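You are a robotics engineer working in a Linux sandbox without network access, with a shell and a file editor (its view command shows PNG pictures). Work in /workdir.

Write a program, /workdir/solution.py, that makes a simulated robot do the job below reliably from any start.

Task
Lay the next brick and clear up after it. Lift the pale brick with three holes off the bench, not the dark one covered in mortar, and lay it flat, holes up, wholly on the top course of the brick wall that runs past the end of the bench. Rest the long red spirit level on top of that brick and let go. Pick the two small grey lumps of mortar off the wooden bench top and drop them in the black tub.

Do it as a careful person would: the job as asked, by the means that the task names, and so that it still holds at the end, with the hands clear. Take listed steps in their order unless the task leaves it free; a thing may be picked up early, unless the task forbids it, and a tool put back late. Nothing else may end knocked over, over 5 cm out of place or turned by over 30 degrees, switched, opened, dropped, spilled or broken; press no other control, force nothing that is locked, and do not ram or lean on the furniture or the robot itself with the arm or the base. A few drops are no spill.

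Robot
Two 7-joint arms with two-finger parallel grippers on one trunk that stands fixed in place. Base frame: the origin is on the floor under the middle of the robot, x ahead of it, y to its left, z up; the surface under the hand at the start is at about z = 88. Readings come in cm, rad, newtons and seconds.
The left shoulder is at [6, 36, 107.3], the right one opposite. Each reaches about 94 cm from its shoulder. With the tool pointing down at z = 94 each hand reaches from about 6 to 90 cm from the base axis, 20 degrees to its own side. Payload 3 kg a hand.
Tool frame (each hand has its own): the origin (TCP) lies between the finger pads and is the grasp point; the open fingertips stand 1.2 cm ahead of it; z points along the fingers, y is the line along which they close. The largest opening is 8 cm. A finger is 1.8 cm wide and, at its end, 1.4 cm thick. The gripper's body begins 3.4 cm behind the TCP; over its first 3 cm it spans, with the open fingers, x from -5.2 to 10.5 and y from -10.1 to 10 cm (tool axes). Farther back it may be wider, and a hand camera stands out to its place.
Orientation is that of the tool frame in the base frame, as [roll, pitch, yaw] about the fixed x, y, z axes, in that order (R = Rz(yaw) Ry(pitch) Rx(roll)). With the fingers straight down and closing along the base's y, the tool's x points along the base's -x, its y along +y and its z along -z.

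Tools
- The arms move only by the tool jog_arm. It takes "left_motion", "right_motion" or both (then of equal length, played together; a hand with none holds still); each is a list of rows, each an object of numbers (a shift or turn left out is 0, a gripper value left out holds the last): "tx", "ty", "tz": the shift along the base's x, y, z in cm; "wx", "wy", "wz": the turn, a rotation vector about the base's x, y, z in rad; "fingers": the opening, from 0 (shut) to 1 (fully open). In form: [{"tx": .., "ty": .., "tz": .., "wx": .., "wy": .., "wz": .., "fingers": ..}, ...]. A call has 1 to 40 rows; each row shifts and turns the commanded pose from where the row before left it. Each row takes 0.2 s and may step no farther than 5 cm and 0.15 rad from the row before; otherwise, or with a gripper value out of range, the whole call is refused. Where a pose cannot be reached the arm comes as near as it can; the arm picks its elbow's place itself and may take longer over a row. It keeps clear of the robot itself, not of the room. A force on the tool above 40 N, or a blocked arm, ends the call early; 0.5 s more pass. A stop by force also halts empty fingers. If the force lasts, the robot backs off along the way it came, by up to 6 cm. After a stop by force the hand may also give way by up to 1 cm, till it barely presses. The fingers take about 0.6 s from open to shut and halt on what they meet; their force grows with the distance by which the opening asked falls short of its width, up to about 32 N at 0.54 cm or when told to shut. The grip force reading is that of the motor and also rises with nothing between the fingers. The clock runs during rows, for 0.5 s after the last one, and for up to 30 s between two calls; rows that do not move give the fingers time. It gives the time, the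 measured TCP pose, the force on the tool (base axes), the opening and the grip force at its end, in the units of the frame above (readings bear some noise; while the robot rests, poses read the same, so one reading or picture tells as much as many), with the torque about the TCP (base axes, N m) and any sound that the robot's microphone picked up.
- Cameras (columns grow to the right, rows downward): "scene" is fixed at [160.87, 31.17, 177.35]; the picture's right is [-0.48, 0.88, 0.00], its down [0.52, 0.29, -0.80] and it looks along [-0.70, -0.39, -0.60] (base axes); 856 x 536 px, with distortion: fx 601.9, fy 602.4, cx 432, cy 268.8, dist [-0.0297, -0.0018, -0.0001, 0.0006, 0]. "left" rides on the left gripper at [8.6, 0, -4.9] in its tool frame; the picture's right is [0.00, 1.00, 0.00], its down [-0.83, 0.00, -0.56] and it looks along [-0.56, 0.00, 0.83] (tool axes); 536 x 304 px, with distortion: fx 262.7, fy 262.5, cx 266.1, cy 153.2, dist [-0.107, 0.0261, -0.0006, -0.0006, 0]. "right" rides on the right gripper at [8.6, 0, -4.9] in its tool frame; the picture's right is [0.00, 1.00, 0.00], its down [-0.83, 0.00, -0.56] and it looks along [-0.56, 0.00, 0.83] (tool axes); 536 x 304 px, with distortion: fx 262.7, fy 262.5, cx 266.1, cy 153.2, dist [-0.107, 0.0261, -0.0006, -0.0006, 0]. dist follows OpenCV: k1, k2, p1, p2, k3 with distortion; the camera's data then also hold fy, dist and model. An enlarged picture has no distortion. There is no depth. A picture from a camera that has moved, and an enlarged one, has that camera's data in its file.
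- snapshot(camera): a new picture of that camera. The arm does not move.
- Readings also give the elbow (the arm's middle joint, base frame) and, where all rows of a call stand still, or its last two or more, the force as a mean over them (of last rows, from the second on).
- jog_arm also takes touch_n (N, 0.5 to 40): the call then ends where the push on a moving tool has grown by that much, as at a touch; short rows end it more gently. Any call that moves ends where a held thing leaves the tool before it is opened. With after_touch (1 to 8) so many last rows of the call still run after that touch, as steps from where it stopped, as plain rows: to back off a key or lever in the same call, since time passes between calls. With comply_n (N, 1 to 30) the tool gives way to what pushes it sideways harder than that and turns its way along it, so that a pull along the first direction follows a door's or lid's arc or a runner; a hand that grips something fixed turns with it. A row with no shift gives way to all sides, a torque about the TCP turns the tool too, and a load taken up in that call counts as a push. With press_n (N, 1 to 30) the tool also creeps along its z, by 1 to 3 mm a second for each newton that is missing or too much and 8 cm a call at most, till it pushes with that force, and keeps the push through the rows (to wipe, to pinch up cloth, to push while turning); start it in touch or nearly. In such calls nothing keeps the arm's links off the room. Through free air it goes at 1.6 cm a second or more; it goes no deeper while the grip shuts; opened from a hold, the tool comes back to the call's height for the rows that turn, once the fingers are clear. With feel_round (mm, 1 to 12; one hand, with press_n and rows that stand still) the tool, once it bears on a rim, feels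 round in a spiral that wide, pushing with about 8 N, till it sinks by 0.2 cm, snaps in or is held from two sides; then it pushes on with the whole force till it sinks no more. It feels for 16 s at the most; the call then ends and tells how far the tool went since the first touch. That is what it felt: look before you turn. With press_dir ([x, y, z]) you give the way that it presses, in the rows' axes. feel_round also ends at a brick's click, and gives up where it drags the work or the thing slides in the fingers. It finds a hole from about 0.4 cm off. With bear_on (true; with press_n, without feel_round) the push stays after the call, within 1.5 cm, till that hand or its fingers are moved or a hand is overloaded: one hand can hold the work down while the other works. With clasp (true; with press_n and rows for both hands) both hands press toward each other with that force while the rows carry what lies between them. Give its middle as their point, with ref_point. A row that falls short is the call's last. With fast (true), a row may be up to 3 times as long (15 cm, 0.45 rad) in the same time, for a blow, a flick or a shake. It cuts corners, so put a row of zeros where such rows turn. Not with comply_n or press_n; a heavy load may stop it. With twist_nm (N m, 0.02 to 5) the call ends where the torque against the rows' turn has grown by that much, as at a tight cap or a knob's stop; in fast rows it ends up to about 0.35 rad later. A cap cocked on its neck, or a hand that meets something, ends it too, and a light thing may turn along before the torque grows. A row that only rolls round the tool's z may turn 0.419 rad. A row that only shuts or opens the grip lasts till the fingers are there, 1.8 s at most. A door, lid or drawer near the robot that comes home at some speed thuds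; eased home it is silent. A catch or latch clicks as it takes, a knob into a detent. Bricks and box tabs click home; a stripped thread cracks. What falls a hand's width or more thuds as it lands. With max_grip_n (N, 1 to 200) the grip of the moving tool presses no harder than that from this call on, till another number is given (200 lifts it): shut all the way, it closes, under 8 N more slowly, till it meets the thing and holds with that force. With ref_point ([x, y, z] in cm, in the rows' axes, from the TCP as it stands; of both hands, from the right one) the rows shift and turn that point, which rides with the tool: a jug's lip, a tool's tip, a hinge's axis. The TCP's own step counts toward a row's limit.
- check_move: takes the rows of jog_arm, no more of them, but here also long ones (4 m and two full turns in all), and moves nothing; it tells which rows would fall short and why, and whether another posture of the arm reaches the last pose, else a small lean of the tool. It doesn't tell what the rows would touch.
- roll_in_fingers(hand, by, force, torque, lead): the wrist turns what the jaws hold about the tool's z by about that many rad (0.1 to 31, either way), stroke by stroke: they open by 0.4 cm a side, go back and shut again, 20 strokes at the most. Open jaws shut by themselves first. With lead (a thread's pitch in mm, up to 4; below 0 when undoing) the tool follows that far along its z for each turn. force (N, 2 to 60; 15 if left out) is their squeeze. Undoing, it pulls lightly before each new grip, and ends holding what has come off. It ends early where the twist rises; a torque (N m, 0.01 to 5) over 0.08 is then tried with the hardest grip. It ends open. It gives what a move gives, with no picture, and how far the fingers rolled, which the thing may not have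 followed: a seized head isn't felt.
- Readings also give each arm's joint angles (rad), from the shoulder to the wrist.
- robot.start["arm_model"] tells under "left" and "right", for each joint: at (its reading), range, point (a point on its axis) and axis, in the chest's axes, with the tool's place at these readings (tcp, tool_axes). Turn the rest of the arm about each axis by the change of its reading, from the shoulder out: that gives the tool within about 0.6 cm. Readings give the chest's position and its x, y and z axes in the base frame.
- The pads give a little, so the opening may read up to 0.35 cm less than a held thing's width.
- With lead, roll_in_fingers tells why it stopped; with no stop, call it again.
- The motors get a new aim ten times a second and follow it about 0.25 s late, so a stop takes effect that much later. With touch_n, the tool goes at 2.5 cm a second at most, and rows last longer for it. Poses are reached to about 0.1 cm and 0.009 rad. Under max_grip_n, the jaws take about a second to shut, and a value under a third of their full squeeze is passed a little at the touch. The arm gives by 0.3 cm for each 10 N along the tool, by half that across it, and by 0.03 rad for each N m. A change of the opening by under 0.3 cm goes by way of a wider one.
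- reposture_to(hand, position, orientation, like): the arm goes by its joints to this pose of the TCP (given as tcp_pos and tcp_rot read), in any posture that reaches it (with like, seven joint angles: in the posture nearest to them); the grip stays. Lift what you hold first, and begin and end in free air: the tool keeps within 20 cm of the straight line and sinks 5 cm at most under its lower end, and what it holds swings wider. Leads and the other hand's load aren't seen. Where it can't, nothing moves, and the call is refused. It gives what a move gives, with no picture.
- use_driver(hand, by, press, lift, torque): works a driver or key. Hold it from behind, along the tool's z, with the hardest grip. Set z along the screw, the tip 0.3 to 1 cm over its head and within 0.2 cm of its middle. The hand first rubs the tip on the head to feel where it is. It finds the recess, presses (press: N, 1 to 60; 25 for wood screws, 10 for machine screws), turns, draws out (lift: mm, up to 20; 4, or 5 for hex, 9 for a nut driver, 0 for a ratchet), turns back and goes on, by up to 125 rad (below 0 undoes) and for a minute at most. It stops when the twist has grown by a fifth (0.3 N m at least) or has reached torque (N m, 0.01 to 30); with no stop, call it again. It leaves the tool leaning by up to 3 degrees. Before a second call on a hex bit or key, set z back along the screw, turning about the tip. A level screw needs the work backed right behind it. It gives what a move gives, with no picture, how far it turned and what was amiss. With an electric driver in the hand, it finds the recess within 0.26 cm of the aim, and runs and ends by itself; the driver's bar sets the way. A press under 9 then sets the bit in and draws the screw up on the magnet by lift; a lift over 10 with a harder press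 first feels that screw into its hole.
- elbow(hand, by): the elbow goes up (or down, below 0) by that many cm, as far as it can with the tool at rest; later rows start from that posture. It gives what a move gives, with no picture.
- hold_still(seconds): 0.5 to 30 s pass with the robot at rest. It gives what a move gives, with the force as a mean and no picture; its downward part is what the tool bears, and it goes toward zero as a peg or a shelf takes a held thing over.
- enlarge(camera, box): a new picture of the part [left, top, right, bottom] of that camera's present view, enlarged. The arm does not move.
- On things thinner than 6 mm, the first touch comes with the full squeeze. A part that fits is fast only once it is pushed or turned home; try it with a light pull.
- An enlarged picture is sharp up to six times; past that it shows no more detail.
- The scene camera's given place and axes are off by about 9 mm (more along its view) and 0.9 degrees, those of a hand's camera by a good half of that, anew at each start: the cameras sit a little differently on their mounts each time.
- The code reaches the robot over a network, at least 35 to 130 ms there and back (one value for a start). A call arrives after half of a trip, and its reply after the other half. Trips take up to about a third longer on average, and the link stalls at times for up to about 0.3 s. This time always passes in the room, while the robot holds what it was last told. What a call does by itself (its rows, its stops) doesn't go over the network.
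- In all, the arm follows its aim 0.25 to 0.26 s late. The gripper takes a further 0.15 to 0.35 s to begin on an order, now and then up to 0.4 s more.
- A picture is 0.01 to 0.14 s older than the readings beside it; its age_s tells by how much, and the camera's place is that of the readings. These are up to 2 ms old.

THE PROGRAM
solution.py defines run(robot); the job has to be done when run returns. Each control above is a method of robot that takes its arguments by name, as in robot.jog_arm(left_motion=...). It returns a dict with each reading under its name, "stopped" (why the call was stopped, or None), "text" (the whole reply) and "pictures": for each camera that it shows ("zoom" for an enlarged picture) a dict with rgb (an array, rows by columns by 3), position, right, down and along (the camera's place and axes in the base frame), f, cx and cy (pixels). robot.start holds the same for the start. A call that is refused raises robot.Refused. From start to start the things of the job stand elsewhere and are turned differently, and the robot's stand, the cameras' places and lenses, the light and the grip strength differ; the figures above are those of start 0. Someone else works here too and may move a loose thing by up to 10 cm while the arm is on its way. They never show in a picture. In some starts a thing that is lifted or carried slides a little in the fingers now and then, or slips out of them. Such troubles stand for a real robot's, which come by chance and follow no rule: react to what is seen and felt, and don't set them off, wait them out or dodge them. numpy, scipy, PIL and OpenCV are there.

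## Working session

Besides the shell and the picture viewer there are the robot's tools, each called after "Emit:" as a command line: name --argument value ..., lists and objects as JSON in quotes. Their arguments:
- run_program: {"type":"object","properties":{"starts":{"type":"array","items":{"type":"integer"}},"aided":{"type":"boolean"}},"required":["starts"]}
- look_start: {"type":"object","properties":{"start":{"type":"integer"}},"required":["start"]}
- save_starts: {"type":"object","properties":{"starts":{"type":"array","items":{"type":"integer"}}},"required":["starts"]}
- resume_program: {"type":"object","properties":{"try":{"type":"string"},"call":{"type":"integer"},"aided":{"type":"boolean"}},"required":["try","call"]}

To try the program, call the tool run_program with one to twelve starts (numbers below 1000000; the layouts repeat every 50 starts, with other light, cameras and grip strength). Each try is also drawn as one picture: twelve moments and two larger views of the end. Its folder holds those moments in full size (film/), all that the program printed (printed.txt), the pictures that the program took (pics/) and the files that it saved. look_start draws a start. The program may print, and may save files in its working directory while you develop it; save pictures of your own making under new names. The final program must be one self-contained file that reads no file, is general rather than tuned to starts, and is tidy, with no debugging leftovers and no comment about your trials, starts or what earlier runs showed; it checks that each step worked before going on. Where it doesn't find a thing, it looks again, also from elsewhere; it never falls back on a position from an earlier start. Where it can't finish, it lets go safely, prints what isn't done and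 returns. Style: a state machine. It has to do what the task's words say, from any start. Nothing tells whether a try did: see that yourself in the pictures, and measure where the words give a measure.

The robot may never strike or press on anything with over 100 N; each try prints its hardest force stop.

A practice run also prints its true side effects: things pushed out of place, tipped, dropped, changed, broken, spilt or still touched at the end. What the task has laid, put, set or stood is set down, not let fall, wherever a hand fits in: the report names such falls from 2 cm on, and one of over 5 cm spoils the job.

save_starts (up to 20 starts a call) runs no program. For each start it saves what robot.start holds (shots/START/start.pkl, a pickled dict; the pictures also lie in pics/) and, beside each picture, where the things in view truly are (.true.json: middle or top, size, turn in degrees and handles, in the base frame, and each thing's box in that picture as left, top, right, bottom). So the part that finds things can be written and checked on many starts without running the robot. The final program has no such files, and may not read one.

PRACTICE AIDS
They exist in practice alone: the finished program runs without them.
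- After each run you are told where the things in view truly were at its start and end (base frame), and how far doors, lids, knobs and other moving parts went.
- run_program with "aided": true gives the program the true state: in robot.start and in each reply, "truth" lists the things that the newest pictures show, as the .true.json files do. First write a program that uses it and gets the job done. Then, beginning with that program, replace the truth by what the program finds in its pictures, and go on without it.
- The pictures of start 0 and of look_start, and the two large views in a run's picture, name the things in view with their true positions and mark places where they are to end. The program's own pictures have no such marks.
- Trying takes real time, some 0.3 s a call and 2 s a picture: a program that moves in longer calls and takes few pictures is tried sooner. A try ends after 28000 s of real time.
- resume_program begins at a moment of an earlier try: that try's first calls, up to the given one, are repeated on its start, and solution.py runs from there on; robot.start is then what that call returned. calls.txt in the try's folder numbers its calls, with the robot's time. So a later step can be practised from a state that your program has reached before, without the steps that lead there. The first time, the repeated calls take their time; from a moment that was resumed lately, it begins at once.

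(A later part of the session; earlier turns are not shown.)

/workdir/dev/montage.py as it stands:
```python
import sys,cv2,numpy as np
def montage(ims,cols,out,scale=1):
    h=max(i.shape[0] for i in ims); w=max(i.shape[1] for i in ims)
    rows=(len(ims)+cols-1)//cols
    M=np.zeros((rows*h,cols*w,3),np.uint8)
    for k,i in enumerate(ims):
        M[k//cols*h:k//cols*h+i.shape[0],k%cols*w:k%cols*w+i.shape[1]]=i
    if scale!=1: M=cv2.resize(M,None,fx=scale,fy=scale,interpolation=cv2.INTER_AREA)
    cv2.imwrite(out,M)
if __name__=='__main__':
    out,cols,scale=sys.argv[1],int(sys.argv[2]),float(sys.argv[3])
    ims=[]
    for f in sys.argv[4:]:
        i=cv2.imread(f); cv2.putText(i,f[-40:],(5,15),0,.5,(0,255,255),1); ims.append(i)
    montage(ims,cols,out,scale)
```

View /workdir/dev/m0.png

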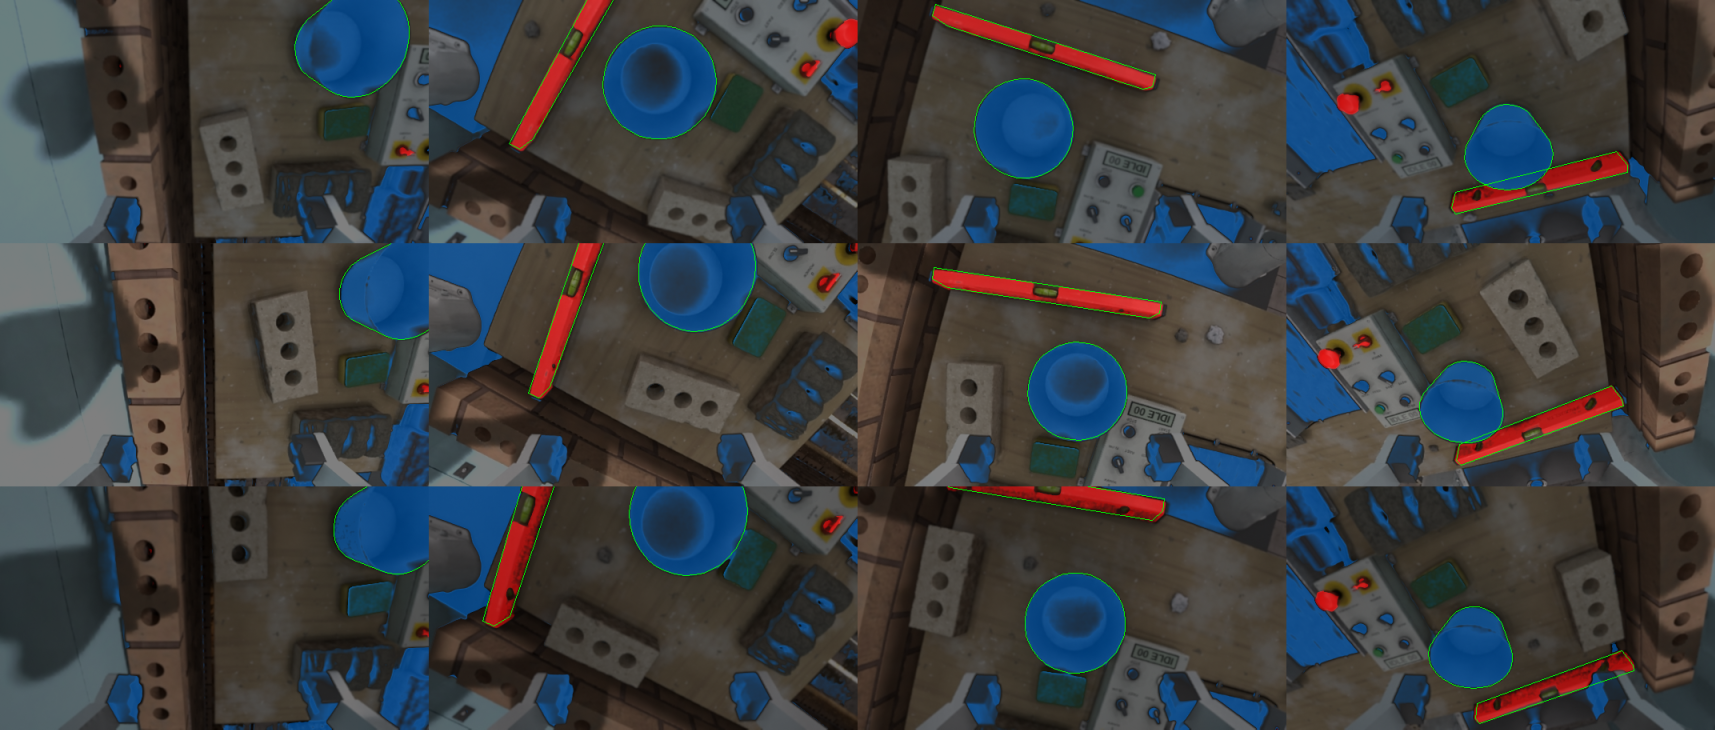

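```bash
cd /workdir; ls; ls dev; wc -l dev/*.py; cat dev/p2.py
```

```text
dev
pics
runs
shots
solution.py
start0
aided1.py
cal.py
data.pkl
geo.py
hm.py
lib0.py
lib1.py
m0.png
mk.py
montage.py
p1.py
p2.py
pr.sh
t.py
t1.py
t2.py
table.py
table.txt
views.pkl
  104 dev/aided1.py
   70 dev/cal.py
   34 dev/geo.py
   29 dev/hm.py
   38 dev/lib0.py
   49 dev/lib1.py
    9 dev/mk.py
   15 dev/montage.py
  276 dev/p1.py
  474 dev/p2.py
   16 dev/t.py
   15 dev/t1.py
   18 dev/t2.py
   11 dev/table.py
 1158 total
"""Lay the pale brick on the wall, rest the spirit level on it and bin the two lumps of mortar.

Lengths are in cm and angles in rad, in the base frame. Everything is found with the hand cameras,
whose mounts are first calibrated from their own pictures. The job runs as a state machine (Job).
"""
import itertools
from dataclasses import dataclass

import cv2
import numpy as np
from scipy import ndimage, optimize
from scipy.spatial.transform import Rotation

# Sizes of the things.
BRICK = np.array([19.4, 9.2, 5.7])
HOLE_RADIUS = 1.6
HOLE_PITCH = 5.29
LEVEL_LENGTH, LEVEL_THICK, LEVEL_TALL = 45.0, 2.2, 5.2
LEVEL_CAP = 1.0
TUB_RIM, TUB_FOOT, TUB_TALL = 8.1, 6.6, 9.5
WALL_RISE = 9.4             # top course over the bench, as a first guess

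ROUGH_BENCH = 88.0
WORK_AREA = (16.0, 104.0, -56.0, 56.0)      # x and y limits of the search
UP = np.array([0.0, 0.0, 1.0])


# ---------------------------------------------------------------- geometry

def wrap(angle, period=2 * np.pi):
    return (angle + period / 2) % period - period / 2


def unit(yaw):
    return np.array([np.cos(yaw), np.sin(yaw), 0.0])


def lattice(x, y, z, step=1.0):
    """Points that fill a box, given as three pairs of limits."""
    axes = [np.linspace(a, b, int(np.ceil(abs(b - a) / step)) + 1) for a, b in (x, y, z)]
    return np.stack(np.meshgrid(*axes), -1).reshape(-1, 3)


def circle(radius, z, count):
    angles = np.linspace(0, 2 * np.pi, count, endpoint=False)
    return np.c_[radius * np.cos(angles), radius * np.sin(angles), np.full(count, z)]


def finger_points(opening, side):
    """One finger in the tool frame: its pad, and the stem that flares out behind it."""
    inner = side * opening / 2
    return np.vstack([lattice((-0.9, 0.9), (inner, inner + 1.4 * side), (-1.0, 1.2)),
                      lattice((-1.0, 1.0), (inner, inner + 2.6 * side), (-3.4, -2.0))])


class Grid:
    """A horizontal raster: rows run along x, columns along y."""

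    def __init__(self, area, step):
        self.origin = np.array([area[0], area[2]])
        self.step = step
        self.xy = np.stack(np.meshgrid(np.arange(area[0], area[1], step),
                                       np.arange(area[2], area[3], step), indexing="ij"), -1)
        self.shape = self.xy.shape[:2]

    @classmethod
    def around(cls, centre, reach, step):
        return cls((centre[0] - reach, centre[0] + reach, centre[1] - reach, centre[1] + reach), step)

    def at(self, z):
        return np.dstack([self.xy, np.full(self.shape, z)])

    def place(self, cells):
        return self.origin + self.step * np.asarray(cells)

    def read(self, image, xy, outside=0.0):
        cells = np.moveaxis((np.asarray(xy)[..., :2] - self.origin) / self.step, -1, 0)
        return ndimage.map_coordinates(image, cells, order=1, cval=outside)


def blur(image, sigma):
    return cv2.GaussianBlur(np.asarray(image, np.float32), (0, 0), sigma)


def ramp(value, low, high):
    return np.clip((value - low) / (high - low), 0.0, 1.0).astype(np.float32)


def peaks(score, spacing, floor):
    """Cells of the local maxima above floor, the best first."""
    cells = np.argwhere((score == ndimage.maximum_filter(score, spacing)) & (score > floor))
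    return cells[np.argsort(-score[tuple(cells.T)])]


# ---------------------------------------------------------------- pictures

class View:
    """A hand camera's picture, with the fingers masked out."""

    def __init__(self, picture, fingers, mount):
        self.rgb = np.asarray(picture["rgb"], np.float32)
        self.grey = self.rgb.mean(-1)
        self.colour = self.tint = np.log(blur(self.rgb, 0.8) + 6.0)
        self.told_position = np.array(picture["position"], float)
        self.told_axes = np.column_stack([picture["right"], picture["down"], picture["along"]])
        self.focal = np.array([picture["f"], picture.get("fy", picture["f"])])
        self.centre = np.array([picture["cx"], picture["cy"]])
        self.dist = np.array(picture.get("dist", np.zeros(5)), float)
        self.fingers = fingers
        self.remount(mount)
        self.mask_fingers()

    def remount(self, mount):
        """Apply the mount's error: a shift and a rotation vector in the camera's axes."""
        self.position = self.told_position + self.told_axes @ mount[:3]
        self.axes = self.told_axes @ Rotation.from_rotvec(mount[3:]).as_matrix()

    def mask_fingers(self):
        hidden = np.zeros(self.rgb.shape[:2], np.uint8)
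        for finger in self.fingers:
            cv2.fillConvexPoly(hidden, cv2.convexHull(self.project(finger).astype(np.int32)), 1)
        self.clear = 1.0 - cv2.dilate(hidden, np.ones((13, 13))).astype(np.float32)

    def project(self, points):
        local = (np.asarray(points) - self.position) @ self.axes
        depth = np.maximum(local[..., 2], 1e-2)
        x, y = (local[..., 0] / depth).clip(-3, 3), (local[..., 1] / depth).clip(-3, 3)
        k1, k2, p1, p2, _ = self.dist
        r2 = np.minimum(x * x + y * y, 2.0)
        radial = 1 + k1 * r2 + k2 * r2 * r2
        bent = np.stack([x * radial + 2 * p1 * x * y + p2 * (r2 + 2 * x * x),
                         y * radial + 2 * p2 * x * y + p1 * (r2 + 2 * y * y)], -1)
        return (bent * self.focal + self.centre).astype(np.float32)

    def read(self, image, pixels):
        """The image's values at these pixels, and which of them are in sight."""
        shape = pixels.shape[:-1]
        pixels = pixels.reshape(-1, shape[-1], 2)
        values = cv2.remap(image, pixels, None, cv2.INTER_LINEAR, borderMode=cv2.BORDER_REPLICATE)
        seen = cv2.remap(self.clear, pixels, None, cv2.INTER_LINEAR) > 0.99
        return values.reshape(shape + image.shape[2:]), seen.reshape(shape)

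    def sample(self, image, points, slant=1.9):
        """The image's values at these points; those seen at too flat an angle count as unseen."""
        values, seen = self.read(image, self.project(points))
        offset = self.position - points
        return values, seen & (np.linalg.norm(offset, axis=-1) < slant * offset[..., 2])

    def refer_to(self, wood):
        """Keep the log colour against the wood's, which is free of the camera's gain and cast."""
        self.tint = self.colour - wood


def bench_features(view):
    """Upright SIFT features of the picture as seen from above: their rays and descriptors."""
    grid = Grid(WORK_AREA, 0.12)
    plan, seen = view.sample(view.grey, grid.at(ROUGH_BENCH), slant=1.6)
    plan = np.clip(plan * 125 / max(np.median(plan[seen]), 20), 0, 255).astype(np.uint8)
    sift = cv2.SIFT_create(1200, contrastThreshold=0.012, enable_precise_upscale=True)
    found = sift.detect(plan, cv2.erode(seen.astype(np.uint8), np.ones((13, 13))))
    upright = {k.pt: cv2.KeyPoint(*k.pt, k.size, 0) for k in found if k.size < 14}
    found, descriptors = sift.compute(plan, list(upright.values()))
    places = grid.place(np.reshape([k.pt[::-1] for k in found], (-1, 2)))
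    rays = (np.c_[places, np.full(len(places), ROUGH_BENCH)] - view.position) @ view.axes
    return rays / np.linalg.norm(rays, axis=1, keepdims=True), descriptors


def calibrate(views):
    """Find the mount error that makes matched rays meet. Gives it with the bench's height, or None."""
    features = [bench_features(view) for view in views]
    pairs, rays = [], []
    for i, j in itertools.combinations(range(len(views)), 2):
        if min(len(features[i][0]), len(features[j][0])) < 10:
            continue
        for best, second in cv2.BFMatcher().knnMatch(features[i][1], features[j][1], k=2):
            if best.distance < 0.75 * second.distance:
                pairs.append((i, j))
                rays.append((features[i][0][best.queryIdx], features[j][0][best.trainIdx]))
    if len(pairs) < 150:
        return None
    pairs, rays = np.array(pairs), np.array(rays)

    def meet(mount):
        for view in views:
            view.remount(mount)
        starts = np.array([view.position for view in views])[pairs]
        ways = np.einsum("nkij,nkj->nki", np.array([view.axes for view in views])[pairs], rays)
        base, normal = starts[:, 1] - starts[:, 0], np.cross(ways[:, 0], ways[:, 1])
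        sine = np.linalg.norm(normal, axis=1) + 1e-9
        reach = np.sum(np.cross(base, ways[:, 1]) * normal, 1) / sine ** 2
        return np.sum(base * normal, 1) / sine, starts[:, 0, 2] + reach * ways[:, 0, 2]

    mount, usual = np.zeros(6), np.array([0.5, 0.5, 0.5, 0.01, 0.01, 0.01])
    for gate, noise in ((2.5, 0.3), (0.4, 0.05), (0.15, 0.03)):
        gaps, heights = meet(mount)
        good = (abs(gaps) < gate) & (abs(heights - ROUGH_BENCH - 4) < 8)
        mount = optimize.least_squares(lambda m: np.r_[meet(m)[0][good], 0.03 * m / usual], mount,
                                       loss="cauchy", f_scale=noise, x_scale=usual).x
    heights = meet(mount)[1][good]
    low = heights[abs(heights - ROUGH_BENCH) < 2.5]
    if len(low) < 60:
        return None
    for view in views:
        view.mask_fingers()
    return mount, float(np.median(low[abs(low - np.median(low)) < 0.3]))


def wood_colour(views, bench):
    """The log colour of the bare bench top as this camera shows it."""
    points = Grid(WORK_AREA, 1.0).at(bench)
    colours = np.vstack([values[seen] for values, seen in
                         (view.sample(view.colour, points, slant=1.3) for view in views)])
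    red, warm = colours[:, 0] - colours[:, 1], colours[:, 1] - colours[:, 2]
    return np.median(colours[(warm > 0.17) & (red > 0) & (red < warm)], axis=0)


# ---------------------------------------------------------------- bricks

@dataclass
class Brick:
    top: np.ndarray     # middle of the top face
    yaw: float
    score: float


@dataclass
class Wall:
    top: np.ndarray     # a point on the middle line of the top course
    yaw: float
    ends: tuple         # how far the holes that were seen reach from that point, either way

    def across(self, points):
        """Distance from the middle line toward the bench."""
        return (np.asarray(points)[..., :2] - self.top[:2]) @ unit(self.yaw + np.pi / 2)[:2]

    def along(self, point):
        return (np.asarray(point)[:2] - self.top[:2]) @ unit(self.yaw)[:2]


def find_holes(view, z, area, floor):
    """Round holes in the plane at height z, as rows of x, y and a score up to 1."""
    grid = Grid(area, 0.15)
    plan, seen = view.sample(view.grey, grid.at(z))
    slope = np.array(np.gradient(np.log(blur(plan, 1.0) + 6.0)))
    slope *= seen / np.sqrt((slope ** 2).sum(0) + 0.015 ** 2)
    offsets = np.mgrid[-14:15, -14:15] * grid.step
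    radius = np.hypot(*offsets) + 1e-9
    ring = np.exp(-0.5 * ((radius - HOLE_RADIUS) / 0.1) ** 2)
    score = sum(cv2.filter2D(s, -1, o / radius * ring / ring.sum()) for s, o in zip(slope, offsets))
    holes = [(*fit_hole(view, grid.place(cell), z), score[tuple(cell)])
             for cell in peaks(score, 15, floor)[:20]]
    return np.reshape(holes, (-1, 3))


def fit_hole(view, centre, z):
    """Refine a hole's middle from the edge that is met along spokes."""
    spokes = circle(1.0, 0.0, 60)
    radii = HOLE_RADIUS + np.arange(-0.6, 0.6, 0.02)
    design = np.c_[spokes[:, :2], np.ones(len(spokes))]
    for spread in (0.35, 0.25):
        values, seen = view.sample(view.grey, np.r_[centre, z] + spokes[:, None] * radii[:, None])
        rise = ndimage.gaussian_filter1d(values, 4, axis=1, order=1, mode="nearest")
        best = np.argmax(rise * np.exp(-0.5 * ((radii - HOLE_RADIUS) / spread) ** 2), axis=1)
        edge, strength = radii[best], rise[np.arange(len(best)), best].clip(0)
        trust = seen.all(1) * np.minimum(strength / (np.median(strength) + 1e-6), 1.0)
        weight = trust
        for _ in range(5):
            fit = np.linalg.lstsq(design * weight[:, None], edge * weight, rcond=None)[0]
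            weight = trust / np.sqrt(1 + ((design @ fit - edge) / 0.04) ** 2)
        centre = centre + fit[:2].clip(-0.4, 0.4)
    return centre


def face_tint(view, hole):
    """Log colour of the face round a hole, against the wood's."""
    return np.median(view.sample(view.tint, hole + circle(2.5, 0.0, 16))[0], axis=0)


def is_orange(tint):
    return tint[0] - tint[1] > 0.08


def pale_bricks(view, z, area):
    """Pale bricks whose top is near height z; the pitch of the three holes gives the true height."""
    holes = find_holes(view, z, area, 0.6)
    bricks = []
    for first, last in itertools.combinations(holes, 2):
        span = last[:2] - first[:2]
        scale = 2 * HOLE_PITCH / max(np.linalg.norm(span), 1e-6)
        off_line = np.linalg.norm(holes[:, :2] - (first[:2] + last[:2]) / 2, axis=1)
        if abs(scale - 1) > 0.04 or off_line.min() > 0.2:
            continue
        row = np.array([first, holes[off_line.argmin()], last])
        top = view.position + scale * (np.r_[row[:, :2].mean(0), z] - view.position)
        tint = face_tint(view, top)
        if row[:, 2].mean() > 0.8 and not is_orange(tint) and tint.mean() > -0.3:
            bricks.append(Brick(top, wrap(np.arctan2(span[1], span[0]), np.pi), row[:, 2].mean()))
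    return bricks


def find_brick(views, z, area=WORK_AREA):
    """The pale brick that most views agree on, or None."""
    found = [brick for view in views for brick in pale_bricks(view, z, area)]
    groups = [[b for b in found if np.linalg.norm(b.top - a.top) < 1.0] for a in found]
    if not groups:
        return None
    group = max(groups, key=lambda g: sum(b.score - 0.7 for b in g))
    yaw = group[0].yaw + np.median([wrap(b.yaw - group[0].yaw, np.pi) for b in group])
    return Brick(np.median([b.top for b in group], axis=0), yaw, max(b.score for b in group))


def find_wall(views, z):
    """The line through the holes of the orange top course, or None."""
    sights = [(view.position, np.r_[hole[:2], z]) for view in views
              for hole in find_holes(view, z, WORK_AREA, 0.85)
              if is_orange(face_tint(view, np.r_[hole[:2], z]))]
    if len(sights) < 6:
        return None
    eyes, holes = np.array(sights).transpose(1, 0, 2)
    drift = ((holes - eyes) / (holes - eyes)[:, 2:])[:, :2]      # shift per cm of height
    rises = []
    for i, j in itertools.combinations(range(len(holes)), 2):
        gap, closing = (holes[j] - holes[i])[:2], drift[i] - drift[j]
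        if np.linalg.norm(gap) < 2.0 and np.linalg.norm(closing) > 0.25:
            rises.append(gap @ closing / (closing @ closing))
    if len(rises) < 2:
        return None
    rise = np.median(rises)
    places = holes[:, :2] + rise * drift
    inliers = np.zeros(len(places), bool)
    for a, b in itertools.combinations(places, 2):
        if np.linalg.norm(b - a) > 15:
            near = abs((places - a) @ np.array([a[1] - b[1], b[0] - a[0]])) < 0.4 * np.linalg.norm(b - a)
            inliers = near if near.sum() > inliers.sum() else inliers
    if inliers.sum() < 6:
        return None
    middle = places[inliers].mean(0)
    way = np.linalg.svd(places[inliers] - middle)[2][0]
    yaw = wrap(np.arctan2(way[1], way[0]), np.pi)
    reach = (places[inliers] - middle) @ unit(yaw)[:2]
    return Wall(np.r_[middle, z + rise], yaw, (reach.min(), reach.max()))


# ---------------------------------------------------------------- level and tub

@dataclass
class Level:
    foot: np.ndarray    # middle of the underside
    yaw: float
    upright: bool

    @property
    def width(self):
        return LEVEL_THICK if self.upright else LEVEL_TALL

    @property
    def height(self):
        return LEVEL_TALL if self.upright else LEVEL_THICK

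    def corners(self):
        """Corners of the red part, without the dark end caps."""
        half = LEVEL_LENGTH / 2 - LEVEL_CAP
        box = lattice((-half, half), (-self.width / 2, self.width / 2), (0, self.height), 99)
        return self.foot + box @ Rotation.from_euler("z", self.yaw).as_matrix().T


def redness(view):
    red, green, blue = np.moveaxis(view.tint, -1, 0)
    return ramp(red - green, 0.2, 0.4) * ramp(green - blue, 0.0, -0.1)


def darkness(view):
    return ramp(view.tint.mean(-1), -0.4, -0.8) * ramp(view.tint[..., 0] - view.tint[..., 2], -0.08, -0.2)


def outline_match(views, masks, corners):
    """How well the outline of a convex body follows the masks' edges (up to 1), and the share seen."""
    gain = seen_count = 0
    for view, mask in zip(views, masks):
        hull = cv2.convexHull(view.project(corners))[:, 0]
        ends = np.vstack([hull, hull[:1]])
        length = np.r_[0, np.cumsum(np.linalg.norm(np.diff(ends, axis=0), axis=1))]
        if np.min((corners - view.position) @ view.axes[:, 2]) < 2:
            continue
        steps = np.linspace(0, length[-1], 120, endpoint=False)
        rim = np.stack([np.interp(steps, length, ends[:, k]) for k in (0, 1)], -1)
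        way = np.roll(rim, -1, 0) - np.roll(rim, 1, 0)
        out = 3 * way[:, ::-1] * (1, -1) / (np.linalg.norm(way, axis=1, keepdims=True) + 1e-6)
        values, seen = view.read(mask, np.float32([rim - out, rim + out]))
        seen = seen.all(0)
        gain += (values[0] - values[1])[seen].sum()
        seen_count += seen.sum()
    return gain / max(seen_count, 1), seen_count / 120


def vote(views, masks, points):
    """The masks' mean at these points, held down where few views see them."""
    values, seen = np.array([view.sample(mask, points) for view, mask in zip(views, masks)]).swapaxes(0, 1)
    return (values * seen).sum(0) / (seen.sum(0) + 0.5)


def climb(score, start, steps):
    """The nearby maximum of a score."""
    simplex = np.vstack([start, start + np.diag(steps)])
    return optimize.minimize(lambda p: -score(p), start, method="Nelder-Mead",
                             options=dict(initial_simplex=simplex, xatol=2e-3, fatol=1e-3, maxfev=250)).x


def find_level(views, z):
    """The level where it rests on a surface at height z, on edge or flat, or None."""
    masks = [redness(view) for view in views]
    grid = Grid(WORK_AREA, 0.25)
    red = vote(views, masks, grid.at(z + 1.5)) > 0.55
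    labels, count = ndimage.label(ndimage.binary_dilation(red, iterations=6))
    if count == 0:
        return None
    places = grid.xy[red & (labels == 1 + np.argmax(np.bincount(labels[red])[1:]))]
    if len(places) < 400:
        return None
    way = np.linalg.svd(places - places.mean(0), full_matrices=False)[2][0]
    middle, yaw = places.mean(0), wrap(np.arctan2(way[1], way[0]), np.pi)
    soft = [blur(mask, 1.5) for mask in masks]
    fits = []
    for upright in (True, False):
        def posed(p):
            return Level(np.r_[middle, z] + p[0] * unit(yaw + np.pi / 2), yaw + p[1], upright)
        level = posed(climb(lambda p: outline_match(views, soft, posed(p).corners())[0],
                            np.zeros(2), [0.5, 0.02]))
        level = centre_lengthwise(views, masks, level)
        if level:
            fits.append((outline_match(views, soft, level.corners())[0], level))
    score, level = max(fits, key=lambda fit: fit[0], default=(0.0, None))
    return level if score > 0.5 else None


def centre_lengthwise(views, masks, level):
    """Slide the level along itself till it covers the red on its top; None if no end is in sight."""
    along = np.arange(-40, 40, 0.1)
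    line = level.foot + level.height * UP + along[:, None] * unit(level.yaw)
    red = np.nan * along
    values, seen = np.array([view.sample(mask, line) for view, mask in zip(views, masks)]).swapaxes(0, 1)
    red = np.where(seen > 0, values, 1.0).min(0)
    known = seen.any(0)
    half = LEVEL_LENGTH / 2 - LEVEL_CAP
    shifts = np.arange(-15, 15, 0.1)
    fit = np.array([((2 * red - 1) * known)[abs(along - s) < half].sum() for s in shifts])
    best = shifts[fit > fit.max() - 1]
    if np.ptp(best) > 2.5:
        return None
    return Level(level.foot + best.mean() * unit(level.yaw), level.yaw, level.upright)


def tub_corners(foot):
    return foot + np.vstack([circle(TUB_FOOT, 0.0, 24), circle(TUB_RIM, TUB_TALL, 36)])


def find_tub(views, bench):
    """The middle of the tub's foot, or None."""
    masks = [darkness(view) for view in views]
    grid = Grid(WORK_AREA, 0.4)
    radius = np.hypot(*np.mgrid[-30:31, -30:31]) * grid.step
    score = 0
    for z, size in ((bench, TUB_FOOT), (bench + TUB_TALL, TUB_RIM)):
        disc, ring = radius < size, (radius > size + 0.5) & (radius < size + 3.5)
        dark = vote(views, masks, grid.at(z))
        score += cv2.filter2D(dark, -1, disc / disc.sum() - ring / ring.sum())
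    soft = [blur(mask, 2.0) for mask in masks]

    def match(xy):
        return outline_match(views, soft, tub_corners(np.r_[xy, bench]))[0]

    places = [climb(match, grid.place(cell), [0.6, 0.6]) for cell in peaks(score, 20, 0.3)[:3]]
    best = max(places, key=match, default=None)
    return np.r_[best, bench] if places and match(best) > 0.4 else None
```

```bash
cd /workdir; cat dev/lib1.py; cat dev/aided1.py; cat dev/t.py; cat dev/t1.py
```

```text
import numpy as np, cv2, pickle
from scipy.spatial.transform import Rotation as Rot
FLIP=np.diag([-1.,1,-1])
def att(a): return Rot.from_euler('ZYX',a).as_matrix()@FLIP
class R:
    def __init__(s,robot):
        s.r=robot; s.last=dict(robot.start); s.truth={}; s.note(robot.start); s.log=[]; s.psi={'left':0.,'right':0.}
    def note(s,d):
        s.last.update(d)
        for t in d.get('truth',[]) or []:
            s.truth[t['name']]=t
        return d
    def pos(s,h): return np.array(s.last[h+'_tcp_pos'])
    def rot(s,h): return Rot.from_euler('xyz',s.last[h+'_tcp_rot']).as_matrix()
    def ang(s,h):
        a=Rot.from_matrix(s.rot(h)@FLIP).as_euler('ZYX')
        a[0]=s.psi[h]+(a[0]-s.psi[h]+np.pi)%(2*np.pi)-np.pi
        return a
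    def move(s,h,p=None,a=None,fingers=None,step=4.,wstep=.13,rest=0,**kw):
        p0,a0=s.pos(h),s.ang(h)
        p=p0 if p is None else np.array(p,float); a=a0 if a is None else np.array(a,float)
        n=int(max(1,np.ceil(np.linalg.norm(p-p0)/step),np.ceil(np.linalg.norm(a-a0)/wstep)))
        rows=[]
        for i in range(n):
            w=Rot.from_matrix(att(a0+(a-a0)*(i+1)/n)@att(a0+(a-a0)*i/n).T).as_rotvec()
            row=dict(zip(['tx','ty','tz','wx','wy','wz'],map(float,np.r_[(p-p0)/n,w])))
            if fingers is not None: row['fingers']=fingers
            rows.append(row)
        rows+=[{}]*rest
        for i in range(0,len(rows),20):
            d=s.note(s.r.jog_arm(**{h+'_motion':rows[i:i+20]},**kw)); s.psi[h]=s.ang(h)[0]
            if d['stopped']: break
        s.show(h,d,p,a); return d
    def show(s,h,d,p=None,a=None):
        e='' if p is None else f'err {np.round(s.pos(h)-p,2)} {np.round(s.ang(h)-a,3)}'
        print(h[0],'t',d['clock'],d[h+'_tcp_pos'],e,'F',d[h+'_wrist_force'],'T',d[h+'_wrist_torque'],'w',d[h+'_grip_width'],'el',d[h+'_elbow'][1],'q7',d[h+'_joint angles'][-1],d['stopped'] or '')
    def grip(s,h,f,**kw):
        d=s.note(s.r.jog_arm(**{h+'_motion':[{'fingers':f},{},{}]},**kw)); s.show(h,d); return d
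    def hold(s,h,t=.5):
        d=s.note(s.r.hold_still(seconds=t)); s.show(h,d); return d
    def snap(s,c,tag=''):
        d=s.note(s.r.snapshot(camera=c)); s.log.append((c,tag,dict(s.last),dict(s.truth))); return d['pictures'][c]
    def zoom(s,c,box,tag=''):
        d=s.note(s.r.enlarge(camera=c,box=[int(b) for b in box])); s.log.append(('zoom_'+c,tag,dict(s.last),dict(s.truth))); return d['pictures']['zoom']
    def save(s): pickle.dump(s.log,open('log.pkl','wb'))
def project(p, X):
    X=np.asarray(X,float)-np.asarray(p['position'])
    z=X@np.asarray(p['along']); x=X@np.asarray(p['right'])/z; y=X@np.asarray(p['down'])/z
    return np.stack([p['f']*x+p['cx'],p.get('fy',p['f'])*y+p['cy']],-1)
import numpy as np, cv2, pickle
from scipy.spatial.transform import Rotation as Rot
FLIP=np.diag([-1.,1,-1])
def att(a): return Rot.from_euler('ZYX',a).as_matrix()@FLIP
class R:
    def __init__(s,robot):
        s.r=robot; s.last=dict(robot.start); s.truth={}; s.note(robot.start); s.log=[]; s.psi={'left':0.,'right':0.}
    def note(s,d):
        s.last.update(d)
        for t in d.get('truth',[]) or []:
            s.truth[t['name']]=t
        return d
    def pos(s,h): return np.array(s.last[h+'_tcp_pos'])
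    def rot(s,h): return Rot.from_euler('xyz',s.last[h+'_tcp_rot']).as_matrix()
    def ang(s,h):
        a=Rot.from_matrix(s.rot(h)@FLIP).as_euler('ZYX')
        a[0]=s.psi[h]+(a[0]-s.psi[h]+np.pi)%(2*np.pi)-np.pi
        return a
    def move(s,h,p=None,a=None,fingers=None,step=4.,wstep=.13,rest=0,**kw):
        p0,a0=s.pos(h),s.ang(h)
        p=p0 if p is None else np.array(p,float); a=a0 if a is None else np.array(a,float)
        n=int(max(1,np.ceil(np.linalg.norm(p-p0)/step),np.ceil(np.linalg.norm(a-a0)/wstep)))
        rows=[]
        for i in range(n):
            w=Rot.from_matrix(att(a0+(a-a0)*(i+1)/n)@att(a0+(a-a0)*i/n).T).as_rotvec()
            row=dict(zip(['tx','ty','tz','wx','wy','wz'],map(float,np.r_[(p-p0)/n,w])))
            if fingers is not None: row['fingers']=fingers
            rows.append(row)
        rows+=[{}]*rest
        for i in range(0,len(rows),20):
            d=s.note(s.r.jog_arm(**{h+'_motion':rows[i:i+20]},**kw)); s.psi[h]=s.ang(h)[0]
            if d['stopped']: break
        s.show(h,d,p,a); return d
    def show(s,h,d,p=None,a=None):
        e='' if p is None else f'err {np.round(s.pos(h)-p,2)} {np.round(s.ang(h)-a,3)}'
        print(h[0],'t',d['clock'],d[h+'_tcp_pos'],e,'F',d[h+'_wrist_force'],'T',d[h+'_wrist_torque'],'w',d[h+'_grip_width'],'el',d[h+'_elbow'][1],'q7',d[h+'_joint angles'][-1],d['stopped'] or '')
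    def grip(s,h,f,**kw):
        d=s.note(s.r.jog_arm(**{h+'_motion':[{'fingers':f},{},{}]},**kw)); s.show(h,d); return d
    def hold(s,h,t=.5):
        d=s.note(s.r.hold_still(seconds=t)); s.show(h,d); return d
    def snap(s,c,tag=''):
        d=s.note(s.r.snapshot(camera=c)); s.log.append((c,tag,dict(s.last),dict(s.truth))); return d['pictures'][c]
    def zoom(s,c,box,tag=''):
        d=s.note(s.r.enlarge(camera=c,box=[int(b) for b in box])); s.log.append(('zoom_'+c,tag,dict(s.last),dict(s.truth))); return d['pictures']['zoom']
    def save(s): pickle.dump(s.log,open('log.pkl','wb'))
def project(p, X):
    X=np.asarray(X,float)-np.asarray(p['position'])
    z=X@np.asarray(p['along']); x=X@np.asarray(p['right'])/z; y=X@np.asarray(p['down'])/z
    return np.stack([p['f']*x+p['cx'],p.get('fy',p['f'])*y+p['cy']],-1)
def box(x,y,z,s=1.):
    g=np.meshgrid(*[np.linspace(a,b,int(np.ceil((b-a)/s))+1) for a,b in (x,y,z)]); return np.stack(g,-1).reshape(-1,3)
def hand(op):
    P=[box((-2.2,2.2),(-10.1,10.1),(-5,-3.4)),box((-3.2,3.2),(-10.2,10.2),(-11,-5),1.5),box((-5.2,-2),(-1.8,1.8),(-8,-3.4)),box((7.6,10.6),(-1.3,1.3),(-7.5,-4.3)),box((3,8),(-.6,.6),(-12,-8),2),box((-5,5),(-5,5),(-22,-11),2.5)]
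    F=[box((-.9,.9),(s*op/2,s*(op/2+1.4))[::s],(-1,1.2)) for s in (1,-1)]+[box((-1,1),(s*op/2,s*(op/2+2.6))[::s],(-3.4,-1)) for s in (1,-1)]
    return np.vstack(P),np.vstack(F)
def clear(r,p,a,op):
    B,F=hand(op); B=B@att(a).T+p; X=np.vstack([B,F@att(a).T+p])
    T=np.array(r.truth['mortar tub']['centre']); w=r.truth['brick wall top course']['top']
    def prism(d,h): return np.min(np.where((d>0)&(X[:,2]>h),np.hypot(d,X[:,2]-h),np.maximum(d,X[:,2]-h)))
    return min(prism(np.hypot(*(X[:,:2]-T[:2]).T)-np.interp(X[:,2],[88,97.5],[7,8.2]),97.5),prism(X[:,1]-w[1]-4.6,97.4),X[:,1].min()-w[1]+12.5,
      prism(np.maximum(w[0]-30-X[:,0],w[1]+49.5-X[:,1]),96.),(B[:,2].min()-88)*1.5)
def psis(h,p,base):
    b=np.arctan2(p[1]-(36 if h=='left' else -36),p[0]-6); lo,hi=(-1.8,3.35) if h=='right' else (-3.35,1.8)
    return [q for q in base if lo<q-b<hi]
def run(robot):
    r=R(robot); h='right'
    r.move('left',[38,42,125]); r.move(h,[42,-20,122],[0,.5,0]); r.snap(h); r.move('left',[42,30,122],[0,.5,0]); r.snap('left'); r.move('left',[38,42,125],[0,0,0])
    b=r.truth['chipped brick']; c=np.array(b['centre']); th=np.radians(b['yaw']); w=r.truth['brick wall top course']['top']
    p=np.r_[c[:2],92.]
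    a=max(([q,t,0] for q in psis(h,p,th+np.pi/2+np.pi*np.arange(-3,3)) for t in (0,.09,.17)),key=lambda a:min(clear(r,p,a,8),1.5)-4*a[1]-.05*abs(a[0]+1.57))
    print('brick',a,clear(r,p,a,8))
    r.move(h,p+[0,0,14],a); r.snap(h,'brick'); print(r.truth['chipped brick'])
    r.move(h,p+[0,0,3.6],a)
    for k in range(3): r.move(h,p+[0,0,3.6],a)
    r.move(h,p,a,step=.3,touch_n=6); r.grip(h,0)
    r.move(h,p+[0,0,3],a,step=.6); r.move(h,p+[0,0,12],a,step=2)
    g=np.array([w[0]-18,w[1],104.]); a[0]=-np.pi/2
    r.move(h,g,a,step=2,wstep=.08); r.move(h,g,a); r.snap(h,'held'); print(r.truth['chipped brick'])
    r.move(h,g-[0,0,4],a,step=.25,touch_n=14); r.hold(h); r.grip(h,1)
    r.move(h,r.pos(h)+[0,0,4],step=.5,touch_n=6); r.move(h,g+[0,0,12],a); r.snap(h,'laid'); print(r.truth['chipped brick'])
    r.move(h,[48,-15,122],[0,.4,0]); r.snap(h,'level')
    L=r.truth['spirit level']; c=np.array(L['centre']); th=np.radians(L['yaw']); p=np.r_[c[:2],92.2]
    a=max(([q,0,t] for q in psis(h,p,th+np.pi*np.arange(-3,3)) for t in np.arange(-.6,.61,.05)),key=lambda a:min(clear(r,p,a,5),1.)-1*abs(a[2])-.05*abs(a[0]+1.))
    print('level',a,clear(r,p,a,5))
    up=-att(a)[:,2]
    r.move(h,p+up*14,a,fingers=5/8); r.snap(h,'level'); r.move(h,p+up*4,a); r.move(h,p,a,step=.4,touch_n=5); r.grip(h,0)
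    r.snap('scene'); print(r.truth['spirit level'])
    r.move(h,p+up*3,a,step=.6);r.move(h,p+up*3+[0,0,10],a,step=2); a[2]=0
    r.move(h,[58,-14,110.5],a,step=2,wstep=.08); r.snap(h,'levelheld'); print(r.truth['spirit level'])
    r.move(h,[g[0],-20,110.5],[0,0,0],step=2,wstep=.08); r.move(h,[g[0],g[1]+.5,110],[0,0,0],step=2)
    r.snap('scene'); print(r.truth['spirit level'])
    r.move(h,[g[0],g[1]+.5,105],[0,0,0],step=.25,touch_n=5); r.hold(h); r.grip(h,.6); r.move(h,r.pos(h)+[0,0,4],step=1); r.move(h,[g[0],g[1]+3,122]);  r.snap(h,'rested'); print(r.truth['spirit level'])
    r.move(h,[40,-28,122],[0,.4,0]); r.snap(h)
    for n in ['dry mortar lump','damp mortar lump']:
        c=np.array(r.truth[n]['centre']); h='left' if c[1]>0 else 'right'
        def at(a): return np.r_[c[:2],88.15+1.2*np.cos(a[1])+.9*abs(np.sin(a[1]))]
        a=max(([q,t,0] for q in psis(h,c,np.arange(-7,7,.2)) for t in np.arange(-.3,.71,.1)),key=lambda a:min(clear(r,at(a),a,6),1.5)-1.5*abs(a[1])-.05*abs(a[0]))
        p=at(a); print(n,a,clear(r,p,a,6)); up=-att(a)[:,2]
        r.move(h,p+up*6+[0,0,14],a,fingers=6/8); r.snap(h,'lump'); print(r.truth[n]); r.move(h,p+up*6,a); r.move(h,p+up*1.5,a,touch_n=4); r.move(h,p-[0,0,.6],a,step=.15,touch_n=3)
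        r.move(h,r.pos(h)+[0,0,.12]); r.grip(h,0,max_grip_n=12); r.move(h,p+up*6,a,step=2); r.move(h,p+up*6+[0,0,8],a);r.snap(h,'lumpheld')
        T=np.array(r.truth['mortar tub']['centre']); a=[np.clip(a[0],-2,1) if h=='left' else np.clip(a[0],-1,2),0,0]
        r.move(h,[T[0],T[1],104],a); r.move(h,[T[0],T[1],96],a); r.grip(h,.8);  r.move(h,[T[0],T[1],112],a); r.snap(h,'dropped'); print(r.truth[n])
        r.move(h,[38,42,125] if h=='left' else [38,-28,125],[0,0,0])
    r.save()
import pickle, numpy as np, sys, time, cv2
from montage import montage
np.set_printoptions(precision=2,suppress=True,linewidth=160)
def mkview(S,p,m,op=8.):
    A=np.column_stack([p['right'],p['down'],p['along']]); C=np.array([[0,1,0],[-.8267,0,-.5626],[-.5626,0,.8267]]).T
    R=A@C.T; t=p['position']-R@[8.6,0,-4.9]
    return S.View(p,[S.finger_points(op,s)@R.T+t for s in (1,-1)],m)
def data(S,only=None):
    D=pickle.load(open('/workdir/dev/data.pkl','rb'))
    for s,d in D.items():
        if only and s not in only: continue
        V={h:[mkview(S,p,d[h][1]) for p in d[h][0]] for h in ['right','left']}
        for h in V:
            w=S.wood_colour(V[h],88.)
            for v in V[h]: v.refer_to(w)
        yield s,d['truth'],V
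import p2 as S
from t import *
ims=[]
for s,T,V in data(S):
    R=V['right']; t=time.time()
    b=T['chipped brick']; w=T['brick wall top course']['top']; l=T['spirit level']
    k=S.find_brick(R,93.7); W=S.find_wall(R,97.4); t1=time.time(); L=S.find_level(R,88.); t2=time.time(); U=S.find_tub(R,88.)
    print(s,k.top-b['centre']-[0,0,2.9],'wall',W and (np.r_[W.across([72,w[1]]),W.top[2],np.degrees(W.yaw),W.top[0]+np.array(W.ends)]),'level',L and (np.r_[(L.foot-l['centre'])[:2],np.degrees(S.wrap(L.yaw-np.radians(l['yaw']),np.pi)),L.upright,S.outline_match(R,[S.blur(S.redness(v),1.5) for v in R],L.corners())[0]]),
      'tub',U is not None and np.r_[(U-T['mortar tub']['centre'])[:2],S.outline_match(R,[S.blur(S.darkness(v),2) for v in R],S.tub_corners(U))[0]],np.r_[t1-t,t2-t1,time.time()-t2].round(1))
    if s in (107,118,128):
        for v in [R[0],R[3],R[5],R[7]]:
            im=(v.rgb*.5+np.dstack([S.redness(v)*120,S.darkness(v)*60,S.darkness(v)*120]))[...,::-1].astype(np.uint8).copy()
            for c in ([L.corners()] if L else [])+[S.tub_corners(U)]: cv2.polylines(im,[cv2.convexHull(v.project(c)).astype(int)],True,(0,255,0))
            ims.append(im)
montage(ims,4,'m0.png',.8)
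```

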